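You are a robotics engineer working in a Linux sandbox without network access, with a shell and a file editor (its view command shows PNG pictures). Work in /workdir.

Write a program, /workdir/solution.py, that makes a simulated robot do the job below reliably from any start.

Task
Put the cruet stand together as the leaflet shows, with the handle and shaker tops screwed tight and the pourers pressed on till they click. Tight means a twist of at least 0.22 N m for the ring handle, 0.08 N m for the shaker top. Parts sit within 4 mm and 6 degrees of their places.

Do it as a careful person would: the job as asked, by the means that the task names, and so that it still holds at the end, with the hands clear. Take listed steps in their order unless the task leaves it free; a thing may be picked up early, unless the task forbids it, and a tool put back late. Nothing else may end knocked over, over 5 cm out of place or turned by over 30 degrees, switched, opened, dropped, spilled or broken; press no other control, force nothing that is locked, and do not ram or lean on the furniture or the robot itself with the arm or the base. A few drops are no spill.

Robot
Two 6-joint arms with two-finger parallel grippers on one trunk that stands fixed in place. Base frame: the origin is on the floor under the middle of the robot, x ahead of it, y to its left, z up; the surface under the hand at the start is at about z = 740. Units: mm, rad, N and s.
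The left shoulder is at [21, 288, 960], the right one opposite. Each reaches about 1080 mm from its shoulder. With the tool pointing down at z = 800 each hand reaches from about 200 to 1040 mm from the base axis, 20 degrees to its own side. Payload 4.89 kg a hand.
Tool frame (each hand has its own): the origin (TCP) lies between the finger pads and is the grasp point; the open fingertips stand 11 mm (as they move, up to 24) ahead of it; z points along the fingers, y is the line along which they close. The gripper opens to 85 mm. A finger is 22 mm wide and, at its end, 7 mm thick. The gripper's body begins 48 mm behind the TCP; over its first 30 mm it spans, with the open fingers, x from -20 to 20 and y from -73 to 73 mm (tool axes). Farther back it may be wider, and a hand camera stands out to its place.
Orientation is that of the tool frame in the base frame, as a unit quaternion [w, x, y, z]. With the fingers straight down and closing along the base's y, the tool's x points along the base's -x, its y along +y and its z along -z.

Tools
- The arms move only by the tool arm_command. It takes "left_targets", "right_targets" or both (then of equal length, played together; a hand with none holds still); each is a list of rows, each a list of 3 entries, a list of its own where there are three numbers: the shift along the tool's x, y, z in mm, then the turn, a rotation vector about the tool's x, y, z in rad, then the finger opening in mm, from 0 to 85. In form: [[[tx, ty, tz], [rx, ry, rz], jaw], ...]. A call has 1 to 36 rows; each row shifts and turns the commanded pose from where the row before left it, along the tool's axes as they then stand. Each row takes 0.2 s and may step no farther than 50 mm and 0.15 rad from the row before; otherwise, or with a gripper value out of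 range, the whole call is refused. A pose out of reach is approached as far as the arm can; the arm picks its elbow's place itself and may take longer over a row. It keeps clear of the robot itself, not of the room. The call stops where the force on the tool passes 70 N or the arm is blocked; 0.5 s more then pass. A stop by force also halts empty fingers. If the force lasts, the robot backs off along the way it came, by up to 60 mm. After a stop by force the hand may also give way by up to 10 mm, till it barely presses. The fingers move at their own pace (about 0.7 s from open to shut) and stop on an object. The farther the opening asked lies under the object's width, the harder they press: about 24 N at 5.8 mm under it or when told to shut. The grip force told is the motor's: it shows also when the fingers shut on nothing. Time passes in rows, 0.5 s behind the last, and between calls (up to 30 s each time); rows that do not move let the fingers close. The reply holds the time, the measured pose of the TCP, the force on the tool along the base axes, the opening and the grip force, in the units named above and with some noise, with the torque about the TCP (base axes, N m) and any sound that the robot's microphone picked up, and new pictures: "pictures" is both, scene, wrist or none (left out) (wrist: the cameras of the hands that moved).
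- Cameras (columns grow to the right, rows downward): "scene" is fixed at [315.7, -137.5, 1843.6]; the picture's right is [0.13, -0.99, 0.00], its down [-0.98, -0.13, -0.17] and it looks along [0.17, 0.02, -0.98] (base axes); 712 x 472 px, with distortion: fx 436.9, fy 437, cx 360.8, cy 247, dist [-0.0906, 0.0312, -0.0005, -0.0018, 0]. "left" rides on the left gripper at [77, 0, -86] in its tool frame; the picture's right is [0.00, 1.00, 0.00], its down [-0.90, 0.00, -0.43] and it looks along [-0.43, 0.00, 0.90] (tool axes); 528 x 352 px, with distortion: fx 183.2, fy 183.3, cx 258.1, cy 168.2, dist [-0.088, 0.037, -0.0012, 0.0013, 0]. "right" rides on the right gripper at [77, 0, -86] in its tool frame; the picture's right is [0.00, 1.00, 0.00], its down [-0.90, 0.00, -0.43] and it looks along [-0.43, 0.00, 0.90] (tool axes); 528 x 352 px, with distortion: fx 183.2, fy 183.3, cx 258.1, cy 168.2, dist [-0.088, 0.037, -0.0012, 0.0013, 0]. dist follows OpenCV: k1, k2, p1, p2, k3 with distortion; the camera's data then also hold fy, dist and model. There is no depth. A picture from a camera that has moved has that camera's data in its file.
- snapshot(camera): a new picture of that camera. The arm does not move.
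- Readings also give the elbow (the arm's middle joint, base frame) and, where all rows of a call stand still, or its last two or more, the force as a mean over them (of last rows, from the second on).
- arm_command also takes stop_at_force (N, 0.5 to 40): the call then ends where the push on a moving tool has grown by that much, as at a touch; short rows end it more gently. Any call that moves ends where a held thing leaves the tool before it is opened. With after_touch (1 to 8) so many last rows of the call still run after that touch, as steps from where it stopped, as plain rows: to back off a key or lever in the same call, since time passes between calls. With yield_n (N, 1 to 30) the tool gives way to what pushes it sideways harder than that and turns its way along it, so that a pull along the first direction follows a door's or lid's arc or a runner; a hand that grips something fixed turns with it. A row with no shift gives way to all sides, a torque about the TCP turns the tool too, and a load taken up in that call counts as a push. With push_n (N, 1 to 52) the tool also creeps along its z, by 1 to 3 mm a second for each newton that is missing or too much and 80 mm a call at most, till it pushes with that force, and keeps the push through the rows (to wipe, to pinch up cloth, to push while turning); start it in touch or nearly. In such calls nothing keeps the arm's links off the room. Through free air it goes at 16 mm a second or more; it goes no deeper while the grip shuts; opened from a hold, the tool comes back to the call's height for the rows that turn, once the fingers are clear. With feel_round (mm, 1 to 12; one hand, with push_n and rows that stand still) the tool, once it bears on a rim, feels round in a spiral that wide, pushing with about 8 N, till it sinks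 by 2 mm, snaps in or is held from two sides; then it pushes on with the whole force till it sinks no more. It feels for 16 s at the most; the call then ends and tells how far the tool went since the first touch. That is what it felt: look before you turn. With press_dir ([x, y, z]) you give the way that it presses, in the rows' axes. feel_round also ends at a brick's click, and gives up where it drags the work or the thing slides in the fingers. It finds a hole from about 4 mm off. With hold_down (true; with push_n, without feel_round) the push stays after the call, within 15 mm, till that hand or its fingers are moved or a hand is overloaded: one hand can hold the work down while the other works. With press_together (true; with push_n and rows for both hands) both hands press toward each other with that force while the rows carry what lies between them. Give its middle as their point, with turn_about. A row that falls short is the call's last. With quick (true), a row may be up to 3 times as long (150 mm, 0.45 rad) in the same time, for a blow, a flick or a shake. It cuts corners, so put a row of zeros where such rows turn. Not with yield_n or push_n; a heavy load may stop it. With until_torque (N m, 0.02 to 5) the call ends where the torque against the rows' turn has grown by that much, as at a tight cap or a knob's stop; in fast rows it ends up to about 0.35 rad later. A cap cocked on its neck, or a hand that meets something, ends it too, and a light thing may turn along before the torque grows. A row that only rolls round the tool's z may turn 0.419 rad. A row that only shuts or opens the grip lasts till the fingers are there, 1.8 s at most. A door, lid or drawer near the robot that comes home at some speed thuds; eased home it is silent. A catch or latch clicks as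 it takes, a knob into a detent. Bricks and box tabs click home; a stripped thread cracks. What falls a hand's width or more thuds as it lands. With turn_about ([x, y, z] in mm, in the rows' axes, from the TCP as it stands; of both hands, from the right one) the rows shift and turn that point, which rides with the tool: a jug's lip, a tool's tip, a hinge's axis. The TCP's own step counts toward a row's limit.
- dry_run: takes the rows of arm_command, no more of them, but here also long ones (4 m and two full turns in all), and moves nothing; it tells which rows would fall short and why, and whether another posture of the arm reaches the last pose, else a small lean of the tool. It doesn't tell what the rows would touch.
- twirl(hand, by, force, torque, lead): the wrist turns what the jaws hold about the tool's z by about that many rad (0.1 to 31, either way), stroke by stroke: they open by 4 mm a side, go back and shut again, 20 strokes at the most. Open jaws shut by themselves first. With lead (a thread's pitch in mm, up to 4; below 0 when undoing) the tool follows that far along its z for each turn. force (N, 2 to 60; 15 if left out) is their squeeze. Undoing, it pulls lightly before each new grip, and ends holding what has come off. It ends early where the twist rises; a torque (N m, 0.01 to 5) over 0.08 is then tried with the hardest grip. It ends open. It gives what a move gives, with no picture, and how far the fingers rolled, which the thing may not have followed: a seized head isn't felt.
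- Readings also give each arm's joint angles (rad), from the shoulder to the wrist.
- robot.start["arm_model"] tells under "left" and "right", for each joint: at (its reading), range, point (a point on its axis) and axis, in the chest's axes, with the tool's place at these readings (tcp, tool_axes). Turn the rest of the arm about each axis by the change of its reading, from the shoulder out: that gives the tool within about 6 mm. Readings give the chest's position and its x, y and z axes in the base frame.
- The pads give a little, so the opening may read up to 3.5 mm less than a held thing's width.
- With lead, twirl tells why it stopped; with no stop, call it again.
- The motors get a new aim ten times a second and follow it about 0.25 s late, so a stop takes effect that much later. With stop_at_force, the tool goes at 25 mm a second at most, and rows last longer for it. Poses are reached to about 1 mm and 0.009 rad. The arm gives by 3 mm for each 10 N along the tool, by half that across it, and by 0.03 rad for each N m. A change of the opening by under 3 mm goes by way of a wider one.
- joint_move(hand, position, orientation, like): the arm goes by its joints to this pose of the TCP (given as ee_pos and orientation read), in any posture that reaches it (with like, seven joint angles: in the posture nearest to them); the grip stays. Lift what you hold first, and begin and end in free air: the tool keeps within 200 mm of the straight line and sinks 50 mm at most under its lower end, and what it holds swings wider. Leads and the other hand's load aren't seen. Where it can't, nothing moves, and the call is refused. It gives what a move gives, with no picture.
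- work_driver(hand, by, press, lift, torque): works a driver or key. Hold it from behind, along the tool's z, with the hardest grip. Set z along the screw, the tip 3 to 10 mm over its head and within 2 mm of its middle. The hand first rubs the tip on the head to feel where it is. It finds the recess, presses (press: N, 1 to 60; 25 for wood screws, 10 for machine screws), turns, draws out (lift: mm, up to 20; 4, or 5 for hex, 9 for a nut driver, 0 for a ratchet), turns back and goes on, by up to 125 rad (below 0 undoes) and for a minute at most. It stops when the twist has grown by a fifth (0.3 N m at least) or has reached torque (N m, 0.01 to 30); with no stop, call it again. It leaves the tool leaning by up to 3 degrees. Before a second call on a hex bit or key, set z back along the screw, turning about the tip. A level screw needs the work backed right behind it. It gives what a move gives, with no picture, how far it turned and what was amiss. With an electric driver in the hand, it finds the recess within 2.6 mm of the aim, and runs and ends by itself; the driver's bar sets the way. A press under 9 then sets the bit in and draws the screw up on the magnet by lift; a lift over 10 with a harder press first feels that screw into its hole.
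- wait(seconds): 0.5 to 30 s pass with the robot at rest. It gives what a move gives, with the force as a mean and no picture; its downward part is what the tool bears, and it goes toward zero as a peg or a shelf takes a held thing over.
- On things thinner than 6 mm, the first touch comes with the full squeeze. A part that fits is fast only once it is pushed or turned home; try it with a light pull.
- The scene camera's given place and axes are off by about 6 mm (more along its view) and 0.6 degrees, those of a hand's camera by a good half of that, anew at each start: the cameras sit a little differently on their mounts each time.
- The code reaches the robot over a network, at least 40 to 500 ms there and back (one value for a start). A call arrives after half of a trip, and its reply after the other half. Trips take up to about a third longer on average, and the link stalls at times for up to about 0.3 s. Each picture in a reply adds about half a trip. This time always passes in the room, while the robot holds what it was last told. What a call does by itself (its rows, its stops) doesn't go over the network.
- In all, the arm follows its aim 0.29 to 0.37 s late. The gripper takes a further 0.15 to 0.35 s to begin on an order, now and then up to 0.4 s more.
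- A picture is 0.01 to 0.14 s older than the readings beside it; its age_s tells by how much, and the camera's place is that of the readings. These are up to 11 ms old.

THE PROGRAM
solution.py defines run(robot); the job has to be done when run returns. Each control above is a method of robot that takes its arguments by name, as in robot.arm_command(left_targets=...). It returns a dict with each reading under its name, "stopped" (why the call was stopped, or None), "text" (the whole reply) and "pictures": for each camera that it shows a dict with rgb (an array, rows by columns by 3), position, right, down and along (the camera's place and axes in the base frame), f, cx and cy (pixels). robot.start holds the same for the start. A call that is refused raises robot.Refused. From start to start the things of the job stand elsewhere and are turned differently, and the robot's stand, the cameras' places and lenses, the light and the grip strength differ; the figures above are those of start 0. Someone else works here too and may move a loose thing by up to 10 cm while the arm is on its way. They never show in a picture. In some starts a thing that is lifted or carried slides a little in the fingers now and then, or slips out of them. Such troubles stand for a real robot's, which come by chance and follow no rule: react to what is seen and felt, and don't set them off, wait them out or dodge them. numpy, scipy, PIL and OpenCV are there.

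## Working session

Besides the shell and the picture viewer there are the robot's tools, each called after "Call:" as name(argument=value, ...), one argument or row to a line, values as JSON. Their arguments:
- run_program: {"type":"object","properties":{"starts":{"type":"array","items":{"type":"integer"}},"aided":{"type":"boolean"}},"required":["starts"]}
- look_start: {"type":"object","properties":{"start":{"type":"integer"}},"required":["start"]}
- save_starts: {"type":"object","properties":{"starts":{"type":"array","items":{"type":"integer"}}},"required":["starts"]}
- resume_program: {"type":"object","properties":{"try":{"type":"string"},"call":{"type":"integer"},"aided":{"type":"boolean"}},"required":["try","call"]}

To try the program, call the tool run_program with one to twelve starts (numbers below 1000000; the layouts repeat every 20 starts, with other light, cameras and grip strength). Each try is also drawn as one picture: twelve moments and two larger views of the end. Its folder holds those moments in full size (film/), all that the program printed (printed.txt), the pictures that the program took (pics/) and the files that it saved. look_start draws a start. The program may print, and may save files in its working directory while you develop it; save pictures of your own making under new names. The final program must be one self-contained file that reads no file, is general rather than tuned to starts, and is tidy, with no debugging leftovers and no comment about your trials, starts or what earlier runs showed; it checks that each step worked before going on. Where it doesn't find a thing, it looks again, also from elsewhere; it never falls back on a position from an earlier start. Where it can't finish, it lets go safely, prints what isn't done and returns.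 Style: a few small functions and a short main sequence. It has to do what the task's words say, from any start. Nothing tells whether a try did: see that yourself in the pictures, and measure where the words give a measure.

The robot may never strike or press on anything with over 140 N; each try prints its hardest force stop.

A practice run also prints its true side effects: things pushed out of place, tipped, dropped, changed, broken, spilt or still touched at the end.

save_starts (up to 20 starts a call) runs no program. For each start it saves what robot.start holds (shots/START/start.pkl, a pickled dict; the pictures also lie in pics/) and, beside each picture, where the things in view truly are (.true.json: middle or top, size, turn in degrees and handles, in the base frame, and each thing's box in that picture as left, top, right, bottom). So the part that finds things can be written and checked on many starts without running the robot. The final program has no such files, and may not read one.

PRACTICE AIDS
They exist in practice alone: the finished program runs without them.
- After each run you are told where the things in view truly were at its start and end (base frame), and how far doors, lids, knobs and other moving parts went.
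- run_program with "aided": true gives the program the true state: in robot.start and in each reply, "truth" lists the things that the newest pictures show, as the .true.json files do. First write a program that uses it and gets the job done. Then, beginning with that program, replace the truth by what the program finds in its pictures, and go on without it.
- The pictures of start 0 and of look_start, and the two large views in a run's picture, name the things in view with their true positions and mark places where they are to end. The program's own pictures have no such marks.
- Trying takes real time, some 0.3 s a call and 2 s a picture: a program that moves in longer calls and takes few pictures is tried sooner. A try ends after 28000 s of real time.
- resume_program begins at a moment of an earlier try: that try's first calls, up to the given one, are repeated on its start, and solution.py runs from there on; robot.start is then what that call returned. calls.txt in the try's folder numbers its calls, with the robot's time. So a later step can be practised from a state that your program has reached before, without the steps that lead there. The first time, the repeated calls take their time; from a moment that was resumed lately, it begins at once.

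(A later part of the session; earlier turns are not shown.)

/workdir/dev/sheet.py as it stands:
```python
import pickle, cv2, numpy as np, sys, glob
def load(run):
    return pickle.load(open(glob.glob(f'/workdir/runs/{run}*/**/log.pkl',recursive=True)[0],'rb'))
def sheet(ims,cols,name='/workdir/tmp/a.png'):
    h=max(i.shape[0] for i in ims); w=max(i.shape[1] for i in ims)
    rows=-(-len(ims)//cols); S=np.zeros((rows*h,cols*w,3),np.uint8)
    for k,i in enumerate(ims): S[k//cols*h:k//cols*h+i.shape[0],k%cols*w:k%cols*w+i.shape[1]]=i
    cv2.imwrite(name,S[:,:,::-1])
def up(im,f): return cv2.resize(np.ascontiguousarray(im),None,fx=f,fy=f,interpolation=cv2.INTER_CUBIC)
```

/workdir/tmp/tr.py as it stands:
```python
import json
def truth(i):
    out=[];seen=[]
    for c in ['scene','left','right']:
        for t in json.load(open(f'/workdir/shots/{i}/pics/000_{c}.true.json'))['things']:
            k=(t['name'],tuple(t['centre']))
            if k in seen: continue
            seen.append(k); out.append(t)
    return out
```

```bash
cd /workdir; ls; wc -l src/*; cat dev/dbg.py; cat mk.sh; cat dev/tools.py
```

```text
__pycache__
dev
mk.sh
pics
runs
shots
solution.py
src
start0
tmp
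   93 src/10_head.py
  242 src/20_shapes.py
   57 src/25_arm.py
  163 src/30_views.py
  111 src/40_calib.py
  144 src/45_find.py
  170 src/50_plan.py
  117 src/60_hand.py
  333 src/70_room.py
  390 src/80_job.py
 1820 total


# ---- development only: trace to debug.txt and keep the room's state at each step
import builtins as _bi, time as _tm
DUMP = {'states': {}, 'fits': []}
_dbg = open('debug.txt', 'w')
def _n(): return len(REC.log) - 1
def note(*a):
    _bi.print('[%d %.0fs]' % (_n(), REC.log[-1][2].get('time', 0)), *a, file=_dbg); _dbg.flush()
def print(*a):
    note(*a)
    if 'dev time cap' in str(a[0]): raise SystemError('dev time cap')
    if 'is in place' not in str(a[0]): _bi.print('[%d]' % _n(), *a)
def _f(v, d=1): return np.round(np.array(v, float), d).tolist()
def _all(room): return (room.base, *room.boards, *room.parts.values())
def _state(room):
    return dict(T=[None if t.T is None else t.T.tolist() for t in _all(room)], seated=[p.seated for p in room.parts.values()],
                hands=[(h.mount.tolist(), np.array(h.gain).tolist(), h.jaw) for h in room.hands], area=room.area.tolist(),
                leaflet=(room.leaflet.T.tolist(), float(room.leaflet.shape.half[0] * 2)),
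                active=room.active.side, measured=room.measured_by and room.measured_by.side)
def _load(room, st):
    for t, T in zip(_all(room), st['T']): t.T = None if T is None else np.array(T)
    for p, s in zip(room.parts.values(), st['seated']): p.seated, p.tight = s, s and p.name != st['at']
    for h, (m, g, j) in zip(room.hands, st['hands']): h.mount, h.gain, h.jaw = np.array(m), np.array(g), j
    side = {h.side: h for h in room.hands}
    room.active, room.measured_by = side[st['active']], side.get(st['measured'])
    room.walls = [Thing("trunk", Shape(Slab((380, 380, 1600), 150)), T=np.eye(4))]
    g = globals(); a, b = g['find_leaflet'], g['find_table']
    g['find_leaflet'] = lambda v, p: np.array(st['leaflet'][0])
    g['find_table'] = lambda v: np.array(st['area']); room.find = lambda *a: True
    room.map_out([], None); del room.find
    g['find_leaflet'], g['find_table'] = a, b
def _truth(thing):
    for _, _, r in REC.log[::-1][:12]:
        ts = [t for t in r.get('truth') or [] if 'centre' in t] if not isinstance(r.get('truth'), dict) else r['truth'].get('things', [])
        ts = [t for t in ts if length(np.array(t['centre']) - thing.middle) < 12]
        if ts:
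            t = min(ts, key=lambda t: length(np.array(t['centre']) - thing.middle))
            return 'err %s tilt %s' % (_f(thing.middle - t['centre']), t['tilt'])
    return ''
def _wrap(owner, name, before=None, after=None):
    old = owner[name] if isinstance(owner, dict) else getattr(owner, name)
    def new(*a, **k):
        if before: before(*a, **k)
        t0 = _tm.process_time(); r = old(*a, **k)
        if after: after(r, *a, **k)
        if _tm.process_time() - t0 > 20 and name not in ('bring', 'fasten', 'survey'): note(name, 'cpu %.0f' % (_tm.process_time() - t0))
        return r
    owner.__setitem__(name, new) if isinstance(owner, dict) else setattr(owner, name, new)
_G = globals()
_T0 = _tm.time()
def _snap(room, part):
    if _tm.time() - _T0 > 2300: raise Trouble('dev time cap')
    DUMP['states'][_n()] = dict(_state(room), at=part.name); note('--', part.name, 'seated' * part.seated)
_wrap(_G, 'bring', _snap); _wrap(_G, 'fasten', _snap)
def _plan(room, part, p):
    note('pick', part.name, _f(part.middle), 'lean %.0f' % (lean_of(part.T) / DEG), p.hand.side, 'tilt %.0f w%d/%d' % (np.degrees(np.arccos(min(1, -p.hold[2, 2]))), p.grip.width, p.opening))
_wrap(_G, 'pick_up', _plan, lambda r, room, part, p: note('  picked', r, 'opening', p.hand.opening))
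def _conf(r, room, thing, views):
    note('  confirm', thing.name, r, _f(thing.middle), 'lean %.1f' % (lean_of(thing.T) / DEG), 'merit', [_f(merit(thing, thing.T, [v], room.things(thing)), 2) for v in views], _truth(thing))
    DUMP['fits'].append((_n(), thing.name, thing.T))
_wrap(Room, 'confirm', None, _conf)
_wrap(Room, 'find', None, lambda r, room, wanted, *a: note('  find', r, [(t.name, None if t.T is None else (_f(t.middle, 0), round(lean_of(t.T) / DEG))) for t in wanted]))
def _ms(r, room, hand, fresh=()):
    for p in fresh: note('  stand', p.name, 'off', _f(apply(inverse(room.base.T), p.T[:3, 3]) - p.place), 'amiss' * (p in r), _truth(p))
_wrap(Room, 'measure_stand', None, _ms)
_wrap(_G, 'lower', None, lambda r, hand, seat: note('  lowered', _f((hand.T - tool_at(hand, seat, hand.part.thread))[:3, 3]), 'F', _f(hand.force)))
def _held(tag):
    def f(*a):
        hand = a[-2]; t = Thing(hand.part.name, hand.part.shape, T=hand.T @ inverse(hand.plan.hold))
        DUMP['fits'].append((_n(), tag + ' ' + t.name, t.T))
        if tag == 'before' or not np.allclose(t.T, DUMP['fits'][-2][2]): note('  ' + tag, _truth(t), 'lean %.1f' % (lean_of(t.T) / DEG))
    return f
_wrap(_G, 'check_hold', _held('before'), _held('held'))
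_wrap(_G, 'twist_reaches', None, lambda r, hand, t: note('  twist', r, _f(hand.moment, 2)))
_wrap(_G, 'press_and_turn', None, lambda r, *a: note('  press_and_turn', r, [x[2][a[1].side + '_moment'][2] for x in REC.log[-10:-2]]))
_wrap(_G, 'free_rolls', None, lambda r, *a: note('  rolls', _f(r)))
if 'STATE' in _G:
    Room.survey = lambda room: _load(room, STATE)
    _hi = Hand.__init__
    def _init(s, robot, side):
        robot.start['pictures'].setdefault(side, dict(position=[0, 0, 0], right=X, down=Y, along=Z)); _hi(s, robot, side)
    Hand.__init__ = _init
#!/bin/bash
# mk.sh file...: solution.py from the sources plus dev files
cat src/*.py "$@" dev/rec.py > solution.py; python3 -m py_compile solution.py
import sys, glob, pickle, json, time, os
sys.path.insert(0,'/workdir/dev'); sys.path.insert(0,'/workdir/tmp')
from sheet import sheet, up
from tr import truth
for _f in sorted(glob.glob('/workdir/src/*.py')): exec(compile(open(_f).read(),_f,'exec'))
np.set_printoptions(precision=2, suppress=True, linewidth=200)
def loadlog(run):
    L=pickle.load(open(glob.glob(f'/workdir/runs/{run}/log.pkl')[0],'rb'))
    return [x[2] if isinstance(x,tuple) else x for x in L]
def toolpose(r,s):
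    q=r[s+'_orientation']; return pose(r[s+'_ee_pos'],Rotation.from_quat([*q[1:],q[0]]).as_matrix())
_a=np.arctan2(.4305,.9026)
NOM=pose([77,0,-86],np.array([[0,1,0],[-np.cos(_a),0,-np.sin(_a)],[-np.sin(_a),0,np.cos(_a)]]).T)
def logviews(run,mounts=None):
    V=[]
    for i,r in enumerate(loadlog(run)):
        if 'left_orientation' in r: last=r
        for s in ('left','right'):
            if s in r.get('pictures',{}):
                v=View(r['pictures'][s],toolpose(last,s),last[s+'_opening'],NOM if mounts is None else mounts[s]); v.side=s; v.i=i; V.append(v)
    return V
X0={'left':[-1.299,3.571,1.893,-0.13,0.075,0.073],'right':[0.039,3.841,-4.305,0.095,0.002,-0.165]}
M0={s:NOM@pose(x[:3],turn(np.array(x[3:])*DEG)) for s,x in X0.items()}
def overlay(v,shape,T,others=(),size=300,pad=1.25,more=(),gamma=.75):
    c=apply(T,shape.middle); uv=v.project(c); r=max(12,shape.reach*pad/v.pixel_size(c)*1.1); f=size/2/r
    A=np.array([[f,0,size/2-f*uv[0]],[0,f,size/2-f*uv[1]]])
    im=cv2.warpAffine(np.ascontiguousarray(v.rgb),A,(size,size),flags=cv2.INTER_CUBIC); im=(255*(im/255.)**gamma).astype(np.uint8)
    for k,(sh,t) in enumerate([(shape,T),*more]):
        P,_=seen_edges(sh,t,v,others)
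        for p in v.project(P)*f+A[:,2]: cv2.circle(im,(int(p[0]*16),int(p[1]*16)),14,[(255,0,255),(0,255,255)][k>0],-1,cv2.LINE_AA,4)
    return im
SH={'marble cruet base':BASE,'ring gallery':GALLERY,'wooden stem':STEM,'cork coaster':COASTER,'green oil cruet':CRUET,'red vinegar cruet':CRUET,'white salt shaker':SHAKER,'black pepper shaker':SHAKER,'yellow mustard pot':POT,'blue pot liner':LINER,'yellow pot lid':LID,'ring handle':HANDLE,'green pourer':POURER,'red pourer':POURER,'shaker top':TOP}
def truepose(t):
    sh=SH[t['name']]; R=turn(Z*t['yaw']*DEG)
    return pose(np.array(t['centre'])-R@sh.middle,R)
def survey(n):
    C=pickle.load(open('/workdir/tmp/cal.pkl','rb'))[n]
    V=logviews(f'004_start{n}',{s:C[s][0] for s in C}); G={s:colour_gain([v for v in V if v.side==s]) for s in C}; out=[]
    for v in V: w=View(v.picture,v.tool,v.opening,C[v.side][0],G[v.side]); w.side=v.side; out.append(w)
    return out
def crop(v,c,r,size=260):
    c=np.array(c,float); uv=v.project(c); f=size/2/(r/v.pixel_size(c)); A=np.array([[f,0,size/2-f*uv[0]],[0,f,size/2-f*uv[1]]])
    return cv2.warpAffine(np.ascontiguousarray(v.rgb),A,(size,size),flags=cv2.INTER_CUBIC)[::-1,::-1]
def nearest(V,c,k):
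    c=np.array(c,float); return sorted([v for v in V if v.shows(c[None])[0]],key=lambda v:length(v.eye-c))[:k]
def rawlog(run): return pickle.load(open(f'/workdir/runs/{run}/log.pkl','rb'))
def dump(run): return pickle.load(open(f'/workdir/runs/{run}/dump.pkl','rb'))
def calls(run,a,b,L=None):
    L=L or rawlog(run)
    for i in range(a,b+1):
        n,kw,r=L[i]; s='left' if 'left_targets' in kw else 'right'; rows=kw[s+'_targets']
        o={k:(np.round(v,1).tolist() if k=='press_dir' else v) for k,v in kw.items() if 'targets' not in k}
        print(i,s[0],len(rows),'j%.0f'%rows[-1][2],o or '',r[s+'_ee_pos'],'roll %.2f'%roll_of(toolpose(r,s),1 if s=='left' else -1),'F',r[s+'_force'],'M',r[s+'_moment'],'o',r[s+'_opening'],(r['stopped'] or '')[28:80].replace('the commanded pose',''),*[l for l in r['text'].splitlines() if 'heard' in l])
def runview(run,i,L=None,D=None):
    L=L or rawlog(run); st=next(iter((D or dump(run))['states'].values())); r=L[i][2]
    s=[k for k in ('left','right') if k in r['pictures']][0]; m,g,_=st['hands'][s=='right']
    v=View(r['pictures'][s],toolpose(r,s),r[s+'_opening'],np.array(m),np.array(g)); v.truth=r.get('truth'); v.side=s; return v
def runsurvey(run,L=None,D=None):
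    L=L or rawlog(run); D=D or dump(run); n=min(D['states']); return [runview(run,k,L,D) for k in range(1,n+1) if L[k][2]['pictures']]
def stateroom(run,call=None,L=None,D=None):
    L=L or rawlog(run); D=D or dump(run); st=D['states'][max(k for k in D['states'] if k<=call) if call else min(D['states'])]
    room=Room(type('F',(),dict(start=L[0][2]))()); room.leaflet.T=np.array(st['leaflet'][0]); room.area=np.array(st['area'])
    middle, size = room.area.mean(0), room.area[1] - room.area[0]
    room.walls=[Thing("trunk", Shape(Slab((380, 380, 1600), 150)), T=np.eye(4)),Thing("table", Shape(Slab((*size + 10, 40))), "wood", pose([*middle, TABLE - 40])),
                       Thing("wall", Shape(Slab((2000, 200, 2000))), T=pose([800, room.area[1, 1] + 108, 0])),Thing("wall", Shape(Slab((200, 2000, 2000))), T=pose([room.area[1, 0] + 108, 0, 0]))]
    for t,T in zip((room.base,*room.boards,*room.parts.values()),st['T']): t.T=None if T is None else np.array(T)
    for p,s in zip(room.parts.values(),st['seated']): p.seated=s
    return room
```

```bash
cd /workdir; cat src/10_head.py src/20_shapes.py src/25_arm.py
```

```text
"""Puts the cruet stand together as its leaflet shows.

The hand cameras are calibrated on the leaflet, the parts are found by fitting their outlines to several
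pictures, and each part is then picked, checked in the hand, lowered by feel, fastened and checked in its place.
Lengths are in mm, angles in rad, forces in N; a pose is a 4 x 4 matrix.
"""
from collections import Counter
from contextlib import suppress
from copy import copy
from dataclasses import dataclass
from functools import lru_cache
from itertools import combinations, islice, product

import cv2
import numpy as np
from scipy.optimize import least_squares, linprog
from scipy.spatial.transform import Rotation

TABLE = 740.0
MAT = 9.0
X, Y, Z = np.eye(3)
DEG = np.pi / 180


class Trouble(Exception):
    """A step did not go as planned."""


# ---------------------------------------------------------------------------------------------- poses

def turn(vector):
    return Rotation.from_rotvec(vector).as_matrix()


def turn_vector(axes):
    return Rotation.from_matrix(axes).as_rotvec()


def pose(place=(0, 0, 0), axes=np.eye(3)):
    T = np.eye(4)
    T[:3, :3], T[:3, 3] = axes, place
    return T


def spin(angle):
    return pose(axes=turn(Z * angle))


def shifted(T, by):
    return pose(T[:3, 3] + by, T[:3, :3])


def apply(T, points):
    return (np.reshape(points, (-1, 3)) @ T[:3, :3].T + T[:3, 3]).reshape(np.shape(points))


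def inverse(T):
    return pose(-T[:3, 3] @ T[:3, :3], T[:3, :3].T)


def length(v):
    return np.sqrt(np.einsum("...i,...i", v, v))


def unit(v):
    return v / np.maximum(length(v), 1e-9)[..., None]


def wrap(angle):
    return (angle + np.pi) % (2 * np.pi) - np.pi


def swing(a, b):
    """The turn vector of the least turn that takes direction a to direction b."""
    across = np.cross(a, b)
    return unit(across) * np.arctan2(length(across), a @ b)


def lean_of(T):
    return length(swing(Z, T[:3, 2]))


def upright(T, about):
    return pose(apply(T, about), turn(swing(T[:3, 2], Z)) @ T[:3, :3]) @ pose(-about)


def standing(T, place):
    """The upright pose at a place with the heading of T."""
    return pose(place, upright(T, 0 * Z)[:3, :3])


def angle_between(A, B):
    return length(turn_vector(A[:3, :3].T @ B[:3, :3]))
# --------------------------------------------------------------------------------------------- shapes

class Lathe:
    """A solid of revolution, given by its section as (radius, height) corners, counter-clockwise."""
    CELL = 0.25

    def __init__(self, section, place=(0, 0, 0), axes=np.eye(3)):
        self.T = pose(place, axes)
        a = np.array(section, float)
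        side = np.roll(a, -1, 0) - a
        normal = unit(side[:, ::-1] * [1, -1])
        real = a[:, 0] + a[:, 0] + side[:, 0] > 0
        self.low, self.high = np.array([0, a[:, 1].min() - 8]), a.max(0) + 8
        cells = np.stack(np.meshgrid(*map(np.arange, self.low, self.high + 1, [self.CELL] * 2), indexing="ij"), -1)
        to = cells[:, :, None] - a[real]
        along = np.clip((to * side[real]).sum(-1) / length(side[real]) ** 2, 0, 1)
        inside = cv2.fillPoly(np.zeros(cells.shape[:2], np.uint8),
                              [np.int32((a - self.low)[:, ::-1] / self.CELL)], 1)
        self.field = length(to - along[..., None] * side[real]).min(-1) * (1 - 2.0 * inside)
        self.flanks = np.array([[*(a[i] + side[i] * (k + 0.5) / n), *normal[i]] for i in np.flatnonzero(real)
                                for n in [int(length(side[i]) / 3) + 1] for k in range(n) if abs(normal[i, 0]) > 0.05])
        corners = []
        for (r, z), before, after in zip(a, np.roll(normal, 1, 0), normal):
            t = np.linspace(0, 2 * np.pi, max(14, int(r * 1.8)), endpoint=False) + z
            out = np.c_[np.cos(t), np.sin(t), 0 * t]
            if r > 0:
                corners.append([out * r + Z * z, np.cross(Z, out)] + [out * n[0] + Z * n[1] for n in (before, after)])
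        self.corners = [np.concatenate(c) for c in zip(*corners)]

    def distance(self, points):
        r, z = np.sqrt(points[..., 0] ** 2 + points[..., 1] ** 2), points[..., 2]
        near_r, near_z = np.minimum(r, self.high[0]), np.minimum(np.maximum(z, self.low[1]), self.high[1])
        near = self.field[np.int32(near_r / self.CELL + 0.5), np.int32((near_z - self.low[1]) / self.CELL + 0.5)]
        beyond = np.sqrt((r - near_r) ** 2 + (z - near_z) ** 2)
        return np.where(beyond > 0, np.sqrt((near - 8) ** 2 + (beyond + 8) ** 2), near)

    def grazing(self, eye):
        """Points where the eye's rays graze the flanks, and the normals there."""
        r, z, nr, nz = self.flanks.T
        cosine = (r - nz * (eye[2] - z) / nr) / max(np.hypot(*eye[:2]), 1e-6)
        r, z, nr, nz, cosine = (np.tile(v[abs(cosine) < 0.98], 2) for v in (r, z, nr, nz, cosine))
        t = np.arctan2(eye[1], eye[0]) + np.arccos(cosine) * np.repeat([1, -1], len(r) // 2)
        return np.c_[r * np.cos(t), r * np.sin(t), z], np.c_[nr * np.cos(t), nr * np.sin(t), nz]


class Slab:
    """A plate with rounded corners, about the middle of its underside."""

    def __init__(self, size, rounding=0.5, place=(0, 0, 0), axes=np.eye(3)):
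        self.T = pose(place, axes)
        self.core, self.rounding, self.height = np.array(size[:2]) / 2 - rounding, rounding, size[2]
        rim, out = [], []
        for quarter in range(4):
            t = (quarter + np.linspace(0, 1, int(rounding / 2) + 2)) * np.pi / 2
            a, b = (self.core * np.sign([np.cos(u), np.sin(u)]) for u in t.mean() + [0, np.pi / 2])
            n = int(length(b - a) / 4) + 2
            normals = np.c_[np.cos(t), np.sin(t)][list(range(1, len(t) - 1)) + [-1] * n]
            rim += list(np.vstack([np.tile(a, (len(t) - 2, 1)), np.linspace(a, b, n)]) + rounding * normals)
            out += list(normals)
        rim, out = np.pad(rim, ((0, 0), (0, 1))), np.pad(out, ((0, 0), (0, 1)))
        up = np.tile(Z, (len(rim), 1))
        self.corners = [np.vstack(pair) for pair in
                        ((rim, rim + Z * self.height), [np.cross(Z, out)] * 2, (-up, out), (out, up))]

    def distance(self, points):
        def box(a, b):
            return np.sqrt(np.maximum(a, 0) ** 2 + np.maximum(b, 0) ** 2) + np.minimum(np.maximum(a, b), 0)

        side = box(abs(points[..., 0]) - self.core[0], abs(points[..., 1]) - self.core[1]) - self.rounding
        return box(side, abs(points[..., 2] - self.height / 2) - self.height / 2)

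    def grazing(self, eye):
        return np.zeros((0, 3)), np.zeros((0, 3))


class Shape:
    """A union of solids, with the headings and leans (degrees) to try it in and how sharp its edges look."""

    def __init__(self, *solids, headings=(0,), falls=(), sharpness=0.6):
        self.solids, self.headings, self.falls, self.sharpness = solids, headings, falls, sharpness
        self.points = np.vstack([apply(s.T, s.corners[0]) for s in solids])
        self.middle = (self.points.min(0) + self.points.max(0)) / 2
        self.half = self.points.max(0) - self.middle
        self.reach = length(self.points - self.middle).max()
        self.height, self.girth = self.points[:, 2].max(), length(self.points[:, :2]).max()

    def distance(self, points):
        return np.min([s.distance(apply(inverse(s.T), points)) for s in self.solids], 0)

    def edges(self, eye):
        """Points on the edges that face the eye, and the outward direction across each edge as it is seen."""
        points, normals = [], []
        for solid in self.solids:
            local = apply(inverse(solid.T), eye)
            p, tangent, before, after = solid.corners
            facing = np.array([((local - p) * n).sum(1) > 0 for n in (before, after)])
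            sharp = (before * after).sum(1) < 0.7
            convex = (np.cross(before, after) * tangent).sum(1) < 0
            keep = np.where(facing[0] == facing[1], facing[0] & sharp, convex)
            across = unit(np.cross(tangent, local - p))
            across *= np.where((across * (before + after)).sum(1) < 0, -1, 1)[:, None]
            graze, normal = solid.grazing(local)
            points.append(apply(solid.T, np.vstack([p[keep], graze])))
            normals.append(np.vstack([across[keep], normal]) @ solid.T[:3, :3].T)
        return np.vstack(points), np.vstack(normals)


def tube(inner, outer, low, high, x=0.0, y=0.0):
    return Lathe([(inner, low), (outer, low), (outer, high), (inner, high)], (x, y, 0))


def torus(radius, thickness, place, axes=np.eye(3)):
    t = np.arange(10) * np.pi / 5
    return Lathe(np.c_[radius + thickness * np.cos(t), thickness * np.sin(t)], place, axes)


def cup(inner, outer, height):
    return Lathe([(0, 0), (outer, 0), (outer, height), (inner, height), (inner, 4), (0, 4)])


def post(x, y, thick, thin, height):
    return Lathe([(0, DECK), (thick, DECK), (thick, SHELF), (thin, SHELF), (thin, height), (0, height)], (x, y, 0))


# The stand, in the frame of its base: x along it, y toward the back, z up from the table.
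DECK, SHELF = 20.0, 48.0
BAR_Y, BACK_Y, POT_Y, SHAKER_Y = -3.3, 24.3, -29.8, -26.0
POST_X, CRUET_X, SHAKER_X = 94.0, 52.0, 66.0

BASE = Shape(Slab((205.5, 125, DECK - 0.8), 20), post(0, BACK_Y, 6.5, 2.9, 153),
             *[post(s * POST_X, BAR_Y, 5, 2.5, 56.5) for s in (-1, 1)],
             *[torus(28.8, 1.3, (s * CRUET_X, BACK_Y, DECK + 0.8)) for s in (-1, 1)],
             headings=range(0, 360, 10))
GALLERY = Shape(Slab((176, 4, 8), place=(0, BAR_Y, 0)), Slab((4, 19, 8), place=(0, BAR_Y + 11, 0)),
                tube(4.2, 8.5, 0, 10, 0, BACK_Y), tube(22.2, 25, 0, 8, 0, POT_Y),
                *[tube(*size, s * x, y) for s in (-1, 1) for size, x, y in (
                    ((3.7, 7, 0, 10), POST_X, BAR_Y), ((24.2, 27, 0, 8), CRUET_X, BACK_Y),
                    ((18.2, 21, 0, 8), SHAKER_X, SHAKER_Y))], headings=range(0, 360, 8), sharpness=0.53)
COASTER = Shape(tube(0, 26.5, 0, 9), falls=(15,), sharpness=0.53)
STEM = Shape(tube(3.7, 9, 0, 85), falls=(90,))
HANDLE = Shape(Lathe([(0, 0), (12, 0), (12, 11), (10, 15), (6, 18), (0, 19)]),
               torus(19, 3, (0, 0, 34), turn(X * np.pi / 2)), headings=range(0, 180, 20), falls=(102,), sharpness=0.5)
POT = Shape(cup(17.5, 21, 54), falls=(22, 90, 180))
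LINER = Shape(cup(13.5, 16.5, 64), falls=(22, 90, 180))
LID = Shape(Lathe([(0, 8), (17.3, 8), (17.3, 0), (21, 0), (21, 12), (14, 15), (5, 16.5), (7, 24.5), (4, 28), (0, 28)]),
            falls=(20, 100, 135))
SHAKER = Shape(Lathe([(0, 0), (17, 0), (17, 62), (14.2, 62), (14.2, 70), (11, 70), (11, 4), (0, 4)]),
               falls=(22, 90, 180))
TOP = Shape(Lathe([(0, 8), (14.8, 8), (14.8, 0), (17.5, 0), (17.5, 11), (13, 13.3), (7, 14.6), (0, 15)]),
            falls=(20, 90, 180), sharpness=0.5)
CRUET = Shape(Lathe([(0, 0), (23, 0), (23, 60), (22.3, 65), (20.5, 70), (18, 75), (14.8, 80), (12, 85), (12, 90),
                     (9, 90), (9, 102), (6.5, 102), (6.5, 80), (0, 80)]), falls=(22, 90))
POURER = Shape(Lathe([(0, 10), (9.8, 10), (9.8, 0), (13.5, 0), (13.5, 14), (4, 17), (2.5, 40), (0, 40)]),
               falls=(20, 90, 108))
BOARD = Shape(Slab((280, 230, MAT), 15), headings=range(0, 180, 5), sharpness=0.72)
# The leaflet's printed card, and the same with the space that its stand takes.
CARD = Shape(Slab((420, 300, 1), 1, (0, 156, 0)))
LEAFLET = Shape(Slab((425, 314, 7), 1, (0, 153, -5)), Slab((396, 314, 120), 1, (0, 153, -120)))


@dataclass(eq=False)
class Thing:
    """Something in the room, with its pose once that is known and the places where a close look did not show it."""
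    name: str
    shape: Shape
    colour: str = None
    T: np.ndarray = None
    refuted: tuple = ()

    @property
    def middle(self):
        return apply(self.T, self.shape.middle)

    @property
    def points(self):
        return apply(self.T, self.shape.points)

    @property
    def bounds(self):
        spread = abs(self.T[:3, :3]) @ self.shape.half
        return self.middle - spread, self.middle + spread

    def distance(self, points):
        return self.shape.distance(apply(inverse(self.T), points))


def laden(thing, load):
    """A thing and what stands on it, as one."""
    solids = list(thing.shape.solids)
    for other in load:
        for solid in map(copy, other.shape.solids):
            solid.T = inverse(thing.T) @ other.T @ solid.T
            solids.append(solid)
    return Thing(thing.name, Shape(*solids, headings=thing.shape.headings), thing.colour, thing.T) if load else thing


def clearance(things, points, limit=60.0):
    """How far each point is from the things, up to a limit."""
    free = np.zeros(points.shape[:-1]) + limit
    x, y, z = np.moveaxis(points, -1, 0)
    for thing in things:
        low, high = thing.bounds
        near = (z < high[2] + free) & (x > low[0] - free) & (x < high[0] + free) & (y > low[1] - free) \
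            & (y < high[1] + free) | (free < 0)
        if near.any():
            free[near] = np.minimum(free[near], thing.distance(points[near]))
    return free


# ---------------------------------------------------------------------------------- the hand and the arm

DOWN = np.diag([-1.0, 1.0, -1.0])


def tip_reach(opening):
    """How far the fingertips stand ahead of the tool's origin."""
    return np.interp(opening, [0, 18, 30, 44, 60, 85], [24.2, 24, 23.5, 22, 19, 11])


def beads(a, b, radius, widths=(0,)):
    """Rows of balls (x, y, z, radius) from a to b, side by side along x."""
    n = int(length(np.subtract(b, a)) / radius / 1.2) + 2
    return [[*(p + X * x), radius] for p in np.linspace(a, b, n) for x in widths]


@lru_cache(None)
def hand_balls(opening):
    """The gripper as balls in the tool frame, and the same for its camera and the box opposite that."""
    y, tip = opening / 2, tip_reach(opening)
    knee = (0, np.interp(opening, [0, 85], [55, 63]), np.interp(opening, [0, 85], [-64, -87]))
    finger = np.array(
        beads((0, y + 3.5, tip - 3), (0, y + 3.5, tip - 36), 3.6, (-8, -2.7, 2.7, 8))
        + beads((0, y + 8, tip - 14), (0, y + 10, tip - 38), 4.5, (-3.5, 3.5))
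        + beads((0, y + 7.5, tip - 45), (0, 13, -77), 6.5, (-13, 0, 13))
        + beads((0, y + 12, tip - 45), (0, y + 24, tip - 51), 7, (-7, 7))
        + beads((0, y + 24, tip - 51), knee, 7, (-7, 7)) + beads(knee, (0, 31, -83), 8, (-6, 6)))
    rim = [[28 * np.cos(t), 28 * np.sin(t), -110, 10.5] for t in np.arange(16) * np.pi / 8]
    palm = (beads((0, -14, -56), (0, 14, -56), 8, (-12, 0, 12)) + beads((0, -20, -72), (0, 20, -72), 14, (-7, 7))
            + beads((0, -26, -92), (0, 26, -92), 15, (-6, 6)) + rim + beads((0, 0, -135), (0, 0, -250), 40))
    box = beads((-43, -13, -88), (-43, 13, -88), 6.5, (-6.5, 6.5)) + beads((-43, -7, -104), (-43, 7, -104), 15)
    camera = [[83, 0, -100, 21]] + beads((68, 0, -108), (40, 0, -122), 8)
    return np.vstack([finger, finger * [1, -1, 1, 1], palm]), np.array(box + camera)


def shoulder(sign):
    return np.array([60, sign * 420, 960])


def wrist_axes(place, way, sign):
    """The axes of the elbow and of the middle wrist joint for a tool at a place that points a given way."""
    out = (place - 242 * way - shoulder(sign))[:2]
    heading = np.arctan2(out[1], out[0]) + sign * np.arcsin(134 / max(length(out), 134))
    left = np.array([-np.sin(heading), np.cos(heading), 0])
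    return left, unit(np.cross(way, left))


def aimed(place, way, roll, sign):
    """The pose of a tool whose last joint stands at a given roll."""
    axis = wrist_axes(place, way, sign)[1]
    return pose(place, np.c_[-axis, np.cross(axis, way), way]) @ spin(roll)


def rolled(T, roll, sign):
    return aimed(T[:3, 3], T[:3, 2], roll, sign)


def roll_of(T, sign):
    axis = wrist_axes(T[:3, 3], T[:3, 2], sign)[1]
    return np.arctan2(axis @ T[:3, 1], -axis @ T[:3, 0])


def arm_balls(T, sign):
    """The wrist and forearm as balls for a pose of the tool, or None where that arm does not reach it."""
    left, axis = wrist_axes(T[:3, 3], T[:3, 2], sign)
    start, wrist = shoulder(sign), apply(T, -242 * Z)
    end = wrist - 100 * axis + sign * 134 * left
    reach = length(end - start)
    if length((wrist - start)[:2]) < 290 or not 250 < reach < 806 or abs(roll_of(T, sign)) > 2.82 \
            or abs(T[:3, 2] @ left) > 0.85 or T[2, 2] > -0.2:
        return None
    along = (reach ** 2 + 425 ** 2 - 392 ** 2) / (2 * reach)
    way = unit(end - start)
    elbow = start + along * way + np.sqrt(425 ** 2 - along ** 2) * np.cross(way, left)
    joints = [wrist, wrist - 50 * axis, wrist - 100 * axis, wrist - 100 * axis + sign * 67 * left]
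    return np.c_[np.vstack([joints, np.linspace(end, elbow, 7)]), np.full(11, 58)]


def path(A, B, sign, step):
    """Poses from A, not included, to B that a row can take and that keep the last joint within its range."""
    a, b = (np.r_[T[:3, 3], swing(-Z, T[:3, 2]), roll_of(T, sign)] for T in (A, B))
    count = int(length((b - a)[:3]) / step) + 1
    while True:
        poses = [aimed(v[:3], -turn(v[3:6])[:, 2], v[6], sign) for v in np.linspace(a, b, count + 1)]
        most = max(map(angle_between, poses, poses[1:]))
        if most < 0.145:
            return poses[1:]
        count = int(count * most / 0.14) + 1
        if count > 150:
            raise Trouble("the wrist cannot turn that way")
```

```bash
cd /workdir; cat src/50_plan.py src/60_hand.py
```

```text
# ----------------------------------------------------------------------------------------------- grips

@dataclass
class Grip:
    """A way to hold a part: the tool's pose in the part's frame, the width held, how much it is disliked,
    in how many even turns about the part's axis it can be had, and how much wider the fingers open to let go."""
    T: np.ndarray
    width: float
    cost: float = 0.0
    spins: int = 24
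    spare: float = 9.0

    @property
    def release(self):
        return self.width + self.spare

    @property
    def straight(self):
        return self.T[2, 2] < -0.999


def grip_at(frame, width, tilt, depth):
    """Holds the frame's origin this deep behind the fingertips, tilted about the line of closing."""
    return frame @ pose(axes=turn(Y * tilt * DEG) @ DOWN) @ pose(Z * (depth - tip_reach(width)))


def band_grips(width, top, heights, tilts=(0, 12, 25, 45, 60, 72), spins=24):
    """Grips across a round band that ends at a height, with the lowest corner of the fingers at given heights."""
    grips = []
    for (rank, height), tilt in product(enumerate(heights), sorted({s * t for t in tilts for s in (-1, 1)})):
        cos, sin = np.cos(tilt * DEG), max(abs(np.sin(tilt * DEG)), 1e-6)
        for depth in (8, 4)[:1 + (abs(tilt) > 30)]:
            middle = height + depth * cos + 11 * sin
            held = min(top, middle + min(27 / cos, 11 / sin)) - middle + min(depth / cos, 11 / sin)
            if held > 4:
                cost = abs(tilt) / 50 + 5 / held + 0.1 * rank + 0.2 * (depth < 8)
                grips.append(Grip(grip_at(pose(Z * middle), width, tilt, depth), width, cost, spins))
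    return grips


def side_grips(width, height, cost=0.0):
    """Grips for a part that lies or is upside down, which serve only to lay it elsewhere."""
    return [Grip(grip_at(pose(Z * height), width, side * tilt, depth), width, cost + 0.3 * (depth < 7))
            for tilt in (90, 110, 135, 150) for side in (-1, 1) for depth in (7, 3)]


def gallery_grips():
    """One finger in the pot's ring and one in a cruet's, so that each bears on its ring with both edges."""
    grips = []
    for side, flip, tilt in product((-1, 1), (0, np.pi), (0, -6, 6, -12, 12, -16, 16)):
        along = unit(np.array([side * CRUET_X, BACK_Y - POT_Y, 0]))
        frame = pose([0, POT_Y, 6.5] + 36.3 * along, np.c_[np.cross(along, Z), along, Z]) @ spin(flip)
        grips.append(Grip(grip_at(frame, 34, tilt, 5.5 - abs(tilt) / 6.5), 34, abs(tilt) / 25, 1))
    return grips


def foot_grips(*ways):
    """Grips across the foot of a handle that lies on its ring, each given by its tilt, height and depth."""
    across = spin(np.pi / 2)
    return [Grip(grip_at(pose(Z * height) @ across, 24, side * tilt, depth - less), 24, 1.5 + less / 4, 2, 32)
            for tilt, height, depth in ways for side in (-1, 1) for less in (0, 3)]


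GRIPS = {
    COASTER: band_grips(53, 9, [3.2], (0, 8)), GALLERY: gallery_grips(), STEM: band_grips(18, 85, [62, 35]),
    HANDLE: band_grips(24, 11, [1.2], (0, 12, 25), 2) + foot_grips((50, 0, 4), (60, 1.5, 5), (70, 2.5, 6.5)),
    POT: band_grips(42, 54, [39, 15]), LINER: band_grips(33, 64, [52, 22]),
    LID: band_grips(14, 28, [18], (0, 12)) + band_grips(42, 12, [1.2], (12, 25, 45, 60, 72)),
    SHAKER: band_grips(34, 62, [42, 22]), TOP: band_grips(35, 11, [1.2]), CRUET: band_grips(46, 60, [42, 32]),
    POURER: band_grips(27, 14, [1.2])}
SIDE_GRIPS = {
    STEM: side_grips(18, 42), HANDLE: foot_grips((88, 3, 8.5), (103, 3, 7.5), (120, 2, 5), (135, 4, 3)),
    POT: side_grips(42, 20), LINER: side_grips(33, 25), LID: side_grips(42, 5), SHAKER: side_grips(34, 25),
    TOP: side_grips(35, 5), POURER: side_grips(27, 7), CRUET: side_grips(46, 35) + side_grips(46, 14, 0.6)}


def least_gaps(things, balls):
    """For each thing, its least gap to any of the balls, up to 20."""
    points, radii = np.asfortranarray(balls[:, :3]), balls[:, 3].copy()
    low, high = (points - radii[:, None]).min(0) - 20, (points + radii[:, None]).max(0) + 20
    return np.array([(clearance([thing], points, radii + 20) - radii).min() for thing in things
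                     if (thing.bounds[0] < high).all() and (thing.bounds[1] > low).all()] + [20])


def placed_balls(T, opening, sign, rise=0.0):
    """The balls of hand and arm as the hand goes straight up from a pose, or None where that is out of reach."""
    arm = [arm_balls(shifted(T, Z * z), sign) for z in (0, rise)]
    if arm[0] is None or arm[1] is None:
        return None
    balls = np.vstack(hand_balls(round(opening)))
    balls = np.c_[apply(T, balls[:, :3]), balls[:, 3] + 2 * (balls[:, 3] > 6)]
    return np.vstack([balls + [0, 0, z, 0] for z in np.arange(0, rise + 60 if rise else 1, 14)] + arm)


def risk(T, opening, sign, things, rise=0.0):
    """How near hand and arm come to the things: infinite where they would touch one or do not reach."""
    balls = placed_balls(T, opening, sign, rise)
    if balls is None or (balls[:, 2] - balls[:, 3]).min() < TABLE:
        return np.inf
    gaps = least_gaps(things, balls)
    return np.inf if gaps.min() < 0.3 else np.exp(-gaps / 4).sum()


def rise_clear(part, T, hold):
    """How far a hand must go up from holding a part at a pose for its fingertips to be over the part."""
    return apply(T, part.shape.points)[:, 2].max() - apply(T @ hold, 24 * Z)[2] + 20


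@dataclass
class Plan:
    """Which hand takes a part, how, how far open, and in what attitude and at what heading it sets it down."""
    hand: object
    grip: Grip
    hold: np.ndarray
    opening: float
    attitude: np.ndarray
    twist: float = 0.0


def strain(T, sign):
    """A dislike for poses at the end of the arm's reach or of the wrist's roll."""
    return (length((apply(T, -242 * Z) - shoulder(sign))[:2]) / 900) ** 4 + 0.02 * roll_of(T, sign) ** 2


def best_pick(part, grip, sign, things):
    """The cost, the hold and the opening of the safest way to take a part with a grip."""
    options, ground = [(np.inf, None, None)], [thing for thing in things if thing.colour in ("wood", "slate")]
    for angle in np.linspace(0, 2 * np.pi, grip.spins, endpoint=False):
        hold = spin(angle) @ grip.T
        T = part.T @ hold
        if T[2, 2] < -0.45 and risk(T, grip.width, sign, ground) < np.inf:
            for spare in (16, 9):
                cost = risk(T, grip.width + spare, sign, things + [part], rise_clear(part, part.T, hold))
                options.append((cost + strain(T, sign), hold, grip.width + spare))
                if cost < 1.5:
                    break
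    return min(options, key=lambda option: option[0])


def laid(part, hold):
    """The pose over a spot in which a held part lies on its side with the fingers level."""
    lean = lean_of(part.T) if 1.2 < lean_of(part.T) < 2.5 else np.pi / 2
    axes = min((turn(hold[:3, 1] * side * lean) for side in (-1, 1)), key=lambda axes: axes[2] @ hold[:3, 2])
    return pose([*-(axes @ part.shape.middle)[:2], -(part.shape.points @ axes[2]).min()], axes)


def best_twist(plan, seat, things, drop, free=True):
    """The cost and the heading of the safest way to lower a part by some way to a seat."""
    options = []
    for twist in np.arange(24 if free else 1) * np.pi / 12:
        T, sign = seat @ spin(twist) @ plan.attitude @ plan.hold, plan.hand.sign
        options.append((risk(T, plan.grip.release, sign, things, drop) + strain(T, sign), twist))
    return min(options)


def plan_move(part, seat, hands, things, drop, grips, lay=False, free=True):
    """The best plan to stand or lay a part on a seat with one of the grips, or None; free is to any heading."""
    best, least = None, np.inf
    for grip, hand in product(sorted(grips, key=lambda grip: grip.cost), hands):
        cost = grip.cost + hand.shyness + 0.3 * sum((old.hand is hand) + (old.grip is grip) for old in part.tried)
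        if cost + 0.8 < least:
            picking, hold, opening = best_pick(part, grip, hand.sign, things)
            if cost + picking + 0.3 < least:
                plan = Plan(hand, grip, hold, opening, laid(part, hold) if lay else np.eye(4))
                placing, plan.twist = best_twist(plan, seat, things, drop, free)
                if cost + picking + placing < least:
                    best, least = plan, cost + picking + placing
    return best


# ----------------------------------------------------------------------------------------------- moving

CRUISE = 165
STILL = [0.0, 0.0, 0.0]


class Hand:
    """One arm with its gripper and camera."""

    def __init__(self, robot, side):
        self.robot, self.side, self.sign = robot, side, 1 if side == "left" else -1
        self.jaw, self.gain, self.shyness, self.heard = 85.0, 1.0, 0.0, ""
        self.part = self.plan = None
        self.take(robot.start)
        camera = robot.start["pictures"][side]
        self.mount = inverse(self.T) @ pose(camera["position"], np.c_[camera["right"], camera["down"], camera["along"]])

    def take(self, reply):
        w, *xyz = reply[self.side + "_orientation"]
        self.T = pose(reply[self.side + "_ee_pos"], Rotation.from_quat([*xyz, w]).as_matrix())
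        self.opening, self.moment = reply[self.side + "_opening"], np.array(reply[self.side + "_moment"])
        self.force = np.array(reply.get(self.side + "_mean force", reply[self.side + "_force"]))
        self.picture = reply["pictures"].get(self.side)
        self.heard += "".join(line for line in reply["text"].splitlines() if "heard" in line)

    @property
    def roll(self):
        return roll_of(self.T, self.sign)

    def holds(self):
        return self.part is not None and abs(self.opening - self.plan.grip.width) < 5

    def send(self, rows, **options):
        """Plays rows of (shift, turn). Gives True where a limit that was asked for ended them."""
        for first in range(0, len(rows), 36):
            targets = [[list(shift), list(roll), self.jaw] for shift, roll in rows[first:first + 36]]
            reply = self.robot.arm_command(**{self.side + "_targets": targets}, **options)
            self.take(reply)
            why = reply["stopped"]
            if why and ("asked" in why or "feel_round" in options and "limit" not in why and self.holds()):
                return True
            if why and ("left the tool" not in why or self.part):
                raise Trouble(f"the {self.side} hand was stopped: {why}")
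        return False

    def pause(self, rows=1, **options):
        return self.send([(STILL, STILL)] * rows, **options)

    def set_jaw(self, opening):
        self.jaw = float(opening)
        self.pause(2)

    def move(self, *goals, step=40, **options):
        poses = [self.T]
        for goal in goals:
            poses += path(poses[-1], goal, self.sign, step) + [goal] * (len(goals) > 1)
        steps = [inverse(a) @ b for a, b in zip(poses, poses[1:])]
        return self.send([(D[:3, 3], turn_vector(D[:3, :3])) for D in steps], **options)

    def settle(self, goal, within=0.8):
        """Takes out what the arm missed a pose by. It overshoots small steps, so they are made short."""
        for _ in range(3):
            miss = inverse(self.T) @ goal
            shift, roll = miss[:3, 3], turn_vector(miss[:3, :3])
            if length(shift) > 15:
                raise Trouble(f"the {self.side} hand does not reach its place")
            if length(shift * [1, 1, 0.7]) < within and length(roll) < within / 60:
                return
            self.send([(shift - unit(shift) * min(0.6, length(shift) / 3), roll * 0.5 * (length(roll) > 0.008))])

    def twist(self, angle, step, **options):
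        count = int(abs(angle) / step) + 1
        return self.send([(STILL, Z * angle / count)] * count, **options)

    def view(self):
        self.pause(pictures="wrist")
        return View(self.picture, self.T, self.opening, self.mount, self.gain)

    def balls(self, T):
        """The balls of hand, arm and load at a pose, or None where it is out of reach."""
        balls = placed_balls(T, max(self.jaw, self.opening), self.sign)
        if balls is None or self.part is None:
            return balls
        load = apply(T @ inverse(self.plan.hold), self.part.shape.points[::4])
        return np.vstack([balls, np.c_[load, np.full(len(load), 2)]])

    def lifted(self, T, height):
        """The pose over T with hand and load at a height, drawn toward the shoulder where it is out of reach."""
        low = np.vstack(hand_balls(round(self.opening)))[:, :3]
        if self.part:
            low = np.vstack([low, apply(inverse(self.plan.hold), self.part.shape.points)])
        T = shifted(T, Z * max(0, TABLE + height - apply(T, low)[:, 2].min()))
        inward = unit((shoulder(self.sign) - T[:3, 3]) * [1, 1, 0])
        for back in range(0, 150, 15):
            if arm_balls(shifted(T, inward * back), self.sign) is not None:
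                return shifted(T, inward * back)
        return T

    def way_clear(self, A, B, things, margin):
        if length((A - B)[:2, 3]) < 3 and angle_between(A, B) < 0.03:
            return True
        balls = [self.balls(T) for T in path(A, B, self.sign, 25)]
        return all(b is not None for b in balls) and least_gaps(things, np.vstack(balls)).min() > margin

    def travel(self, goal, things, within=1.5):
        """Goes up, across and down to a pose, as low as is safe."""
        for height, detour in product(range(CRUISE, 400, 35), (False, True)):
            a, b = self.lifted(self.T, height), self.lifted(goal, height)
            via = [self.lifted(aimed([560, (a[1, 3] + b[1, 3]) / 2, a[2, 3]], -Z, 0, self.sign), height)] * detour
            corners = [self.T, a, *via, b, goal]
            margins = [0] + [8] * (1 + detour) + [0]
            if all(self.way_clear(A, B, things, m) for A, B, m in zip(corners, corners[1:], margins)):
                self.move(*corners[1:])
                return self.settle(goal, within)
        raise Trouble(f"there is no free way for the {self.side} hand")
```

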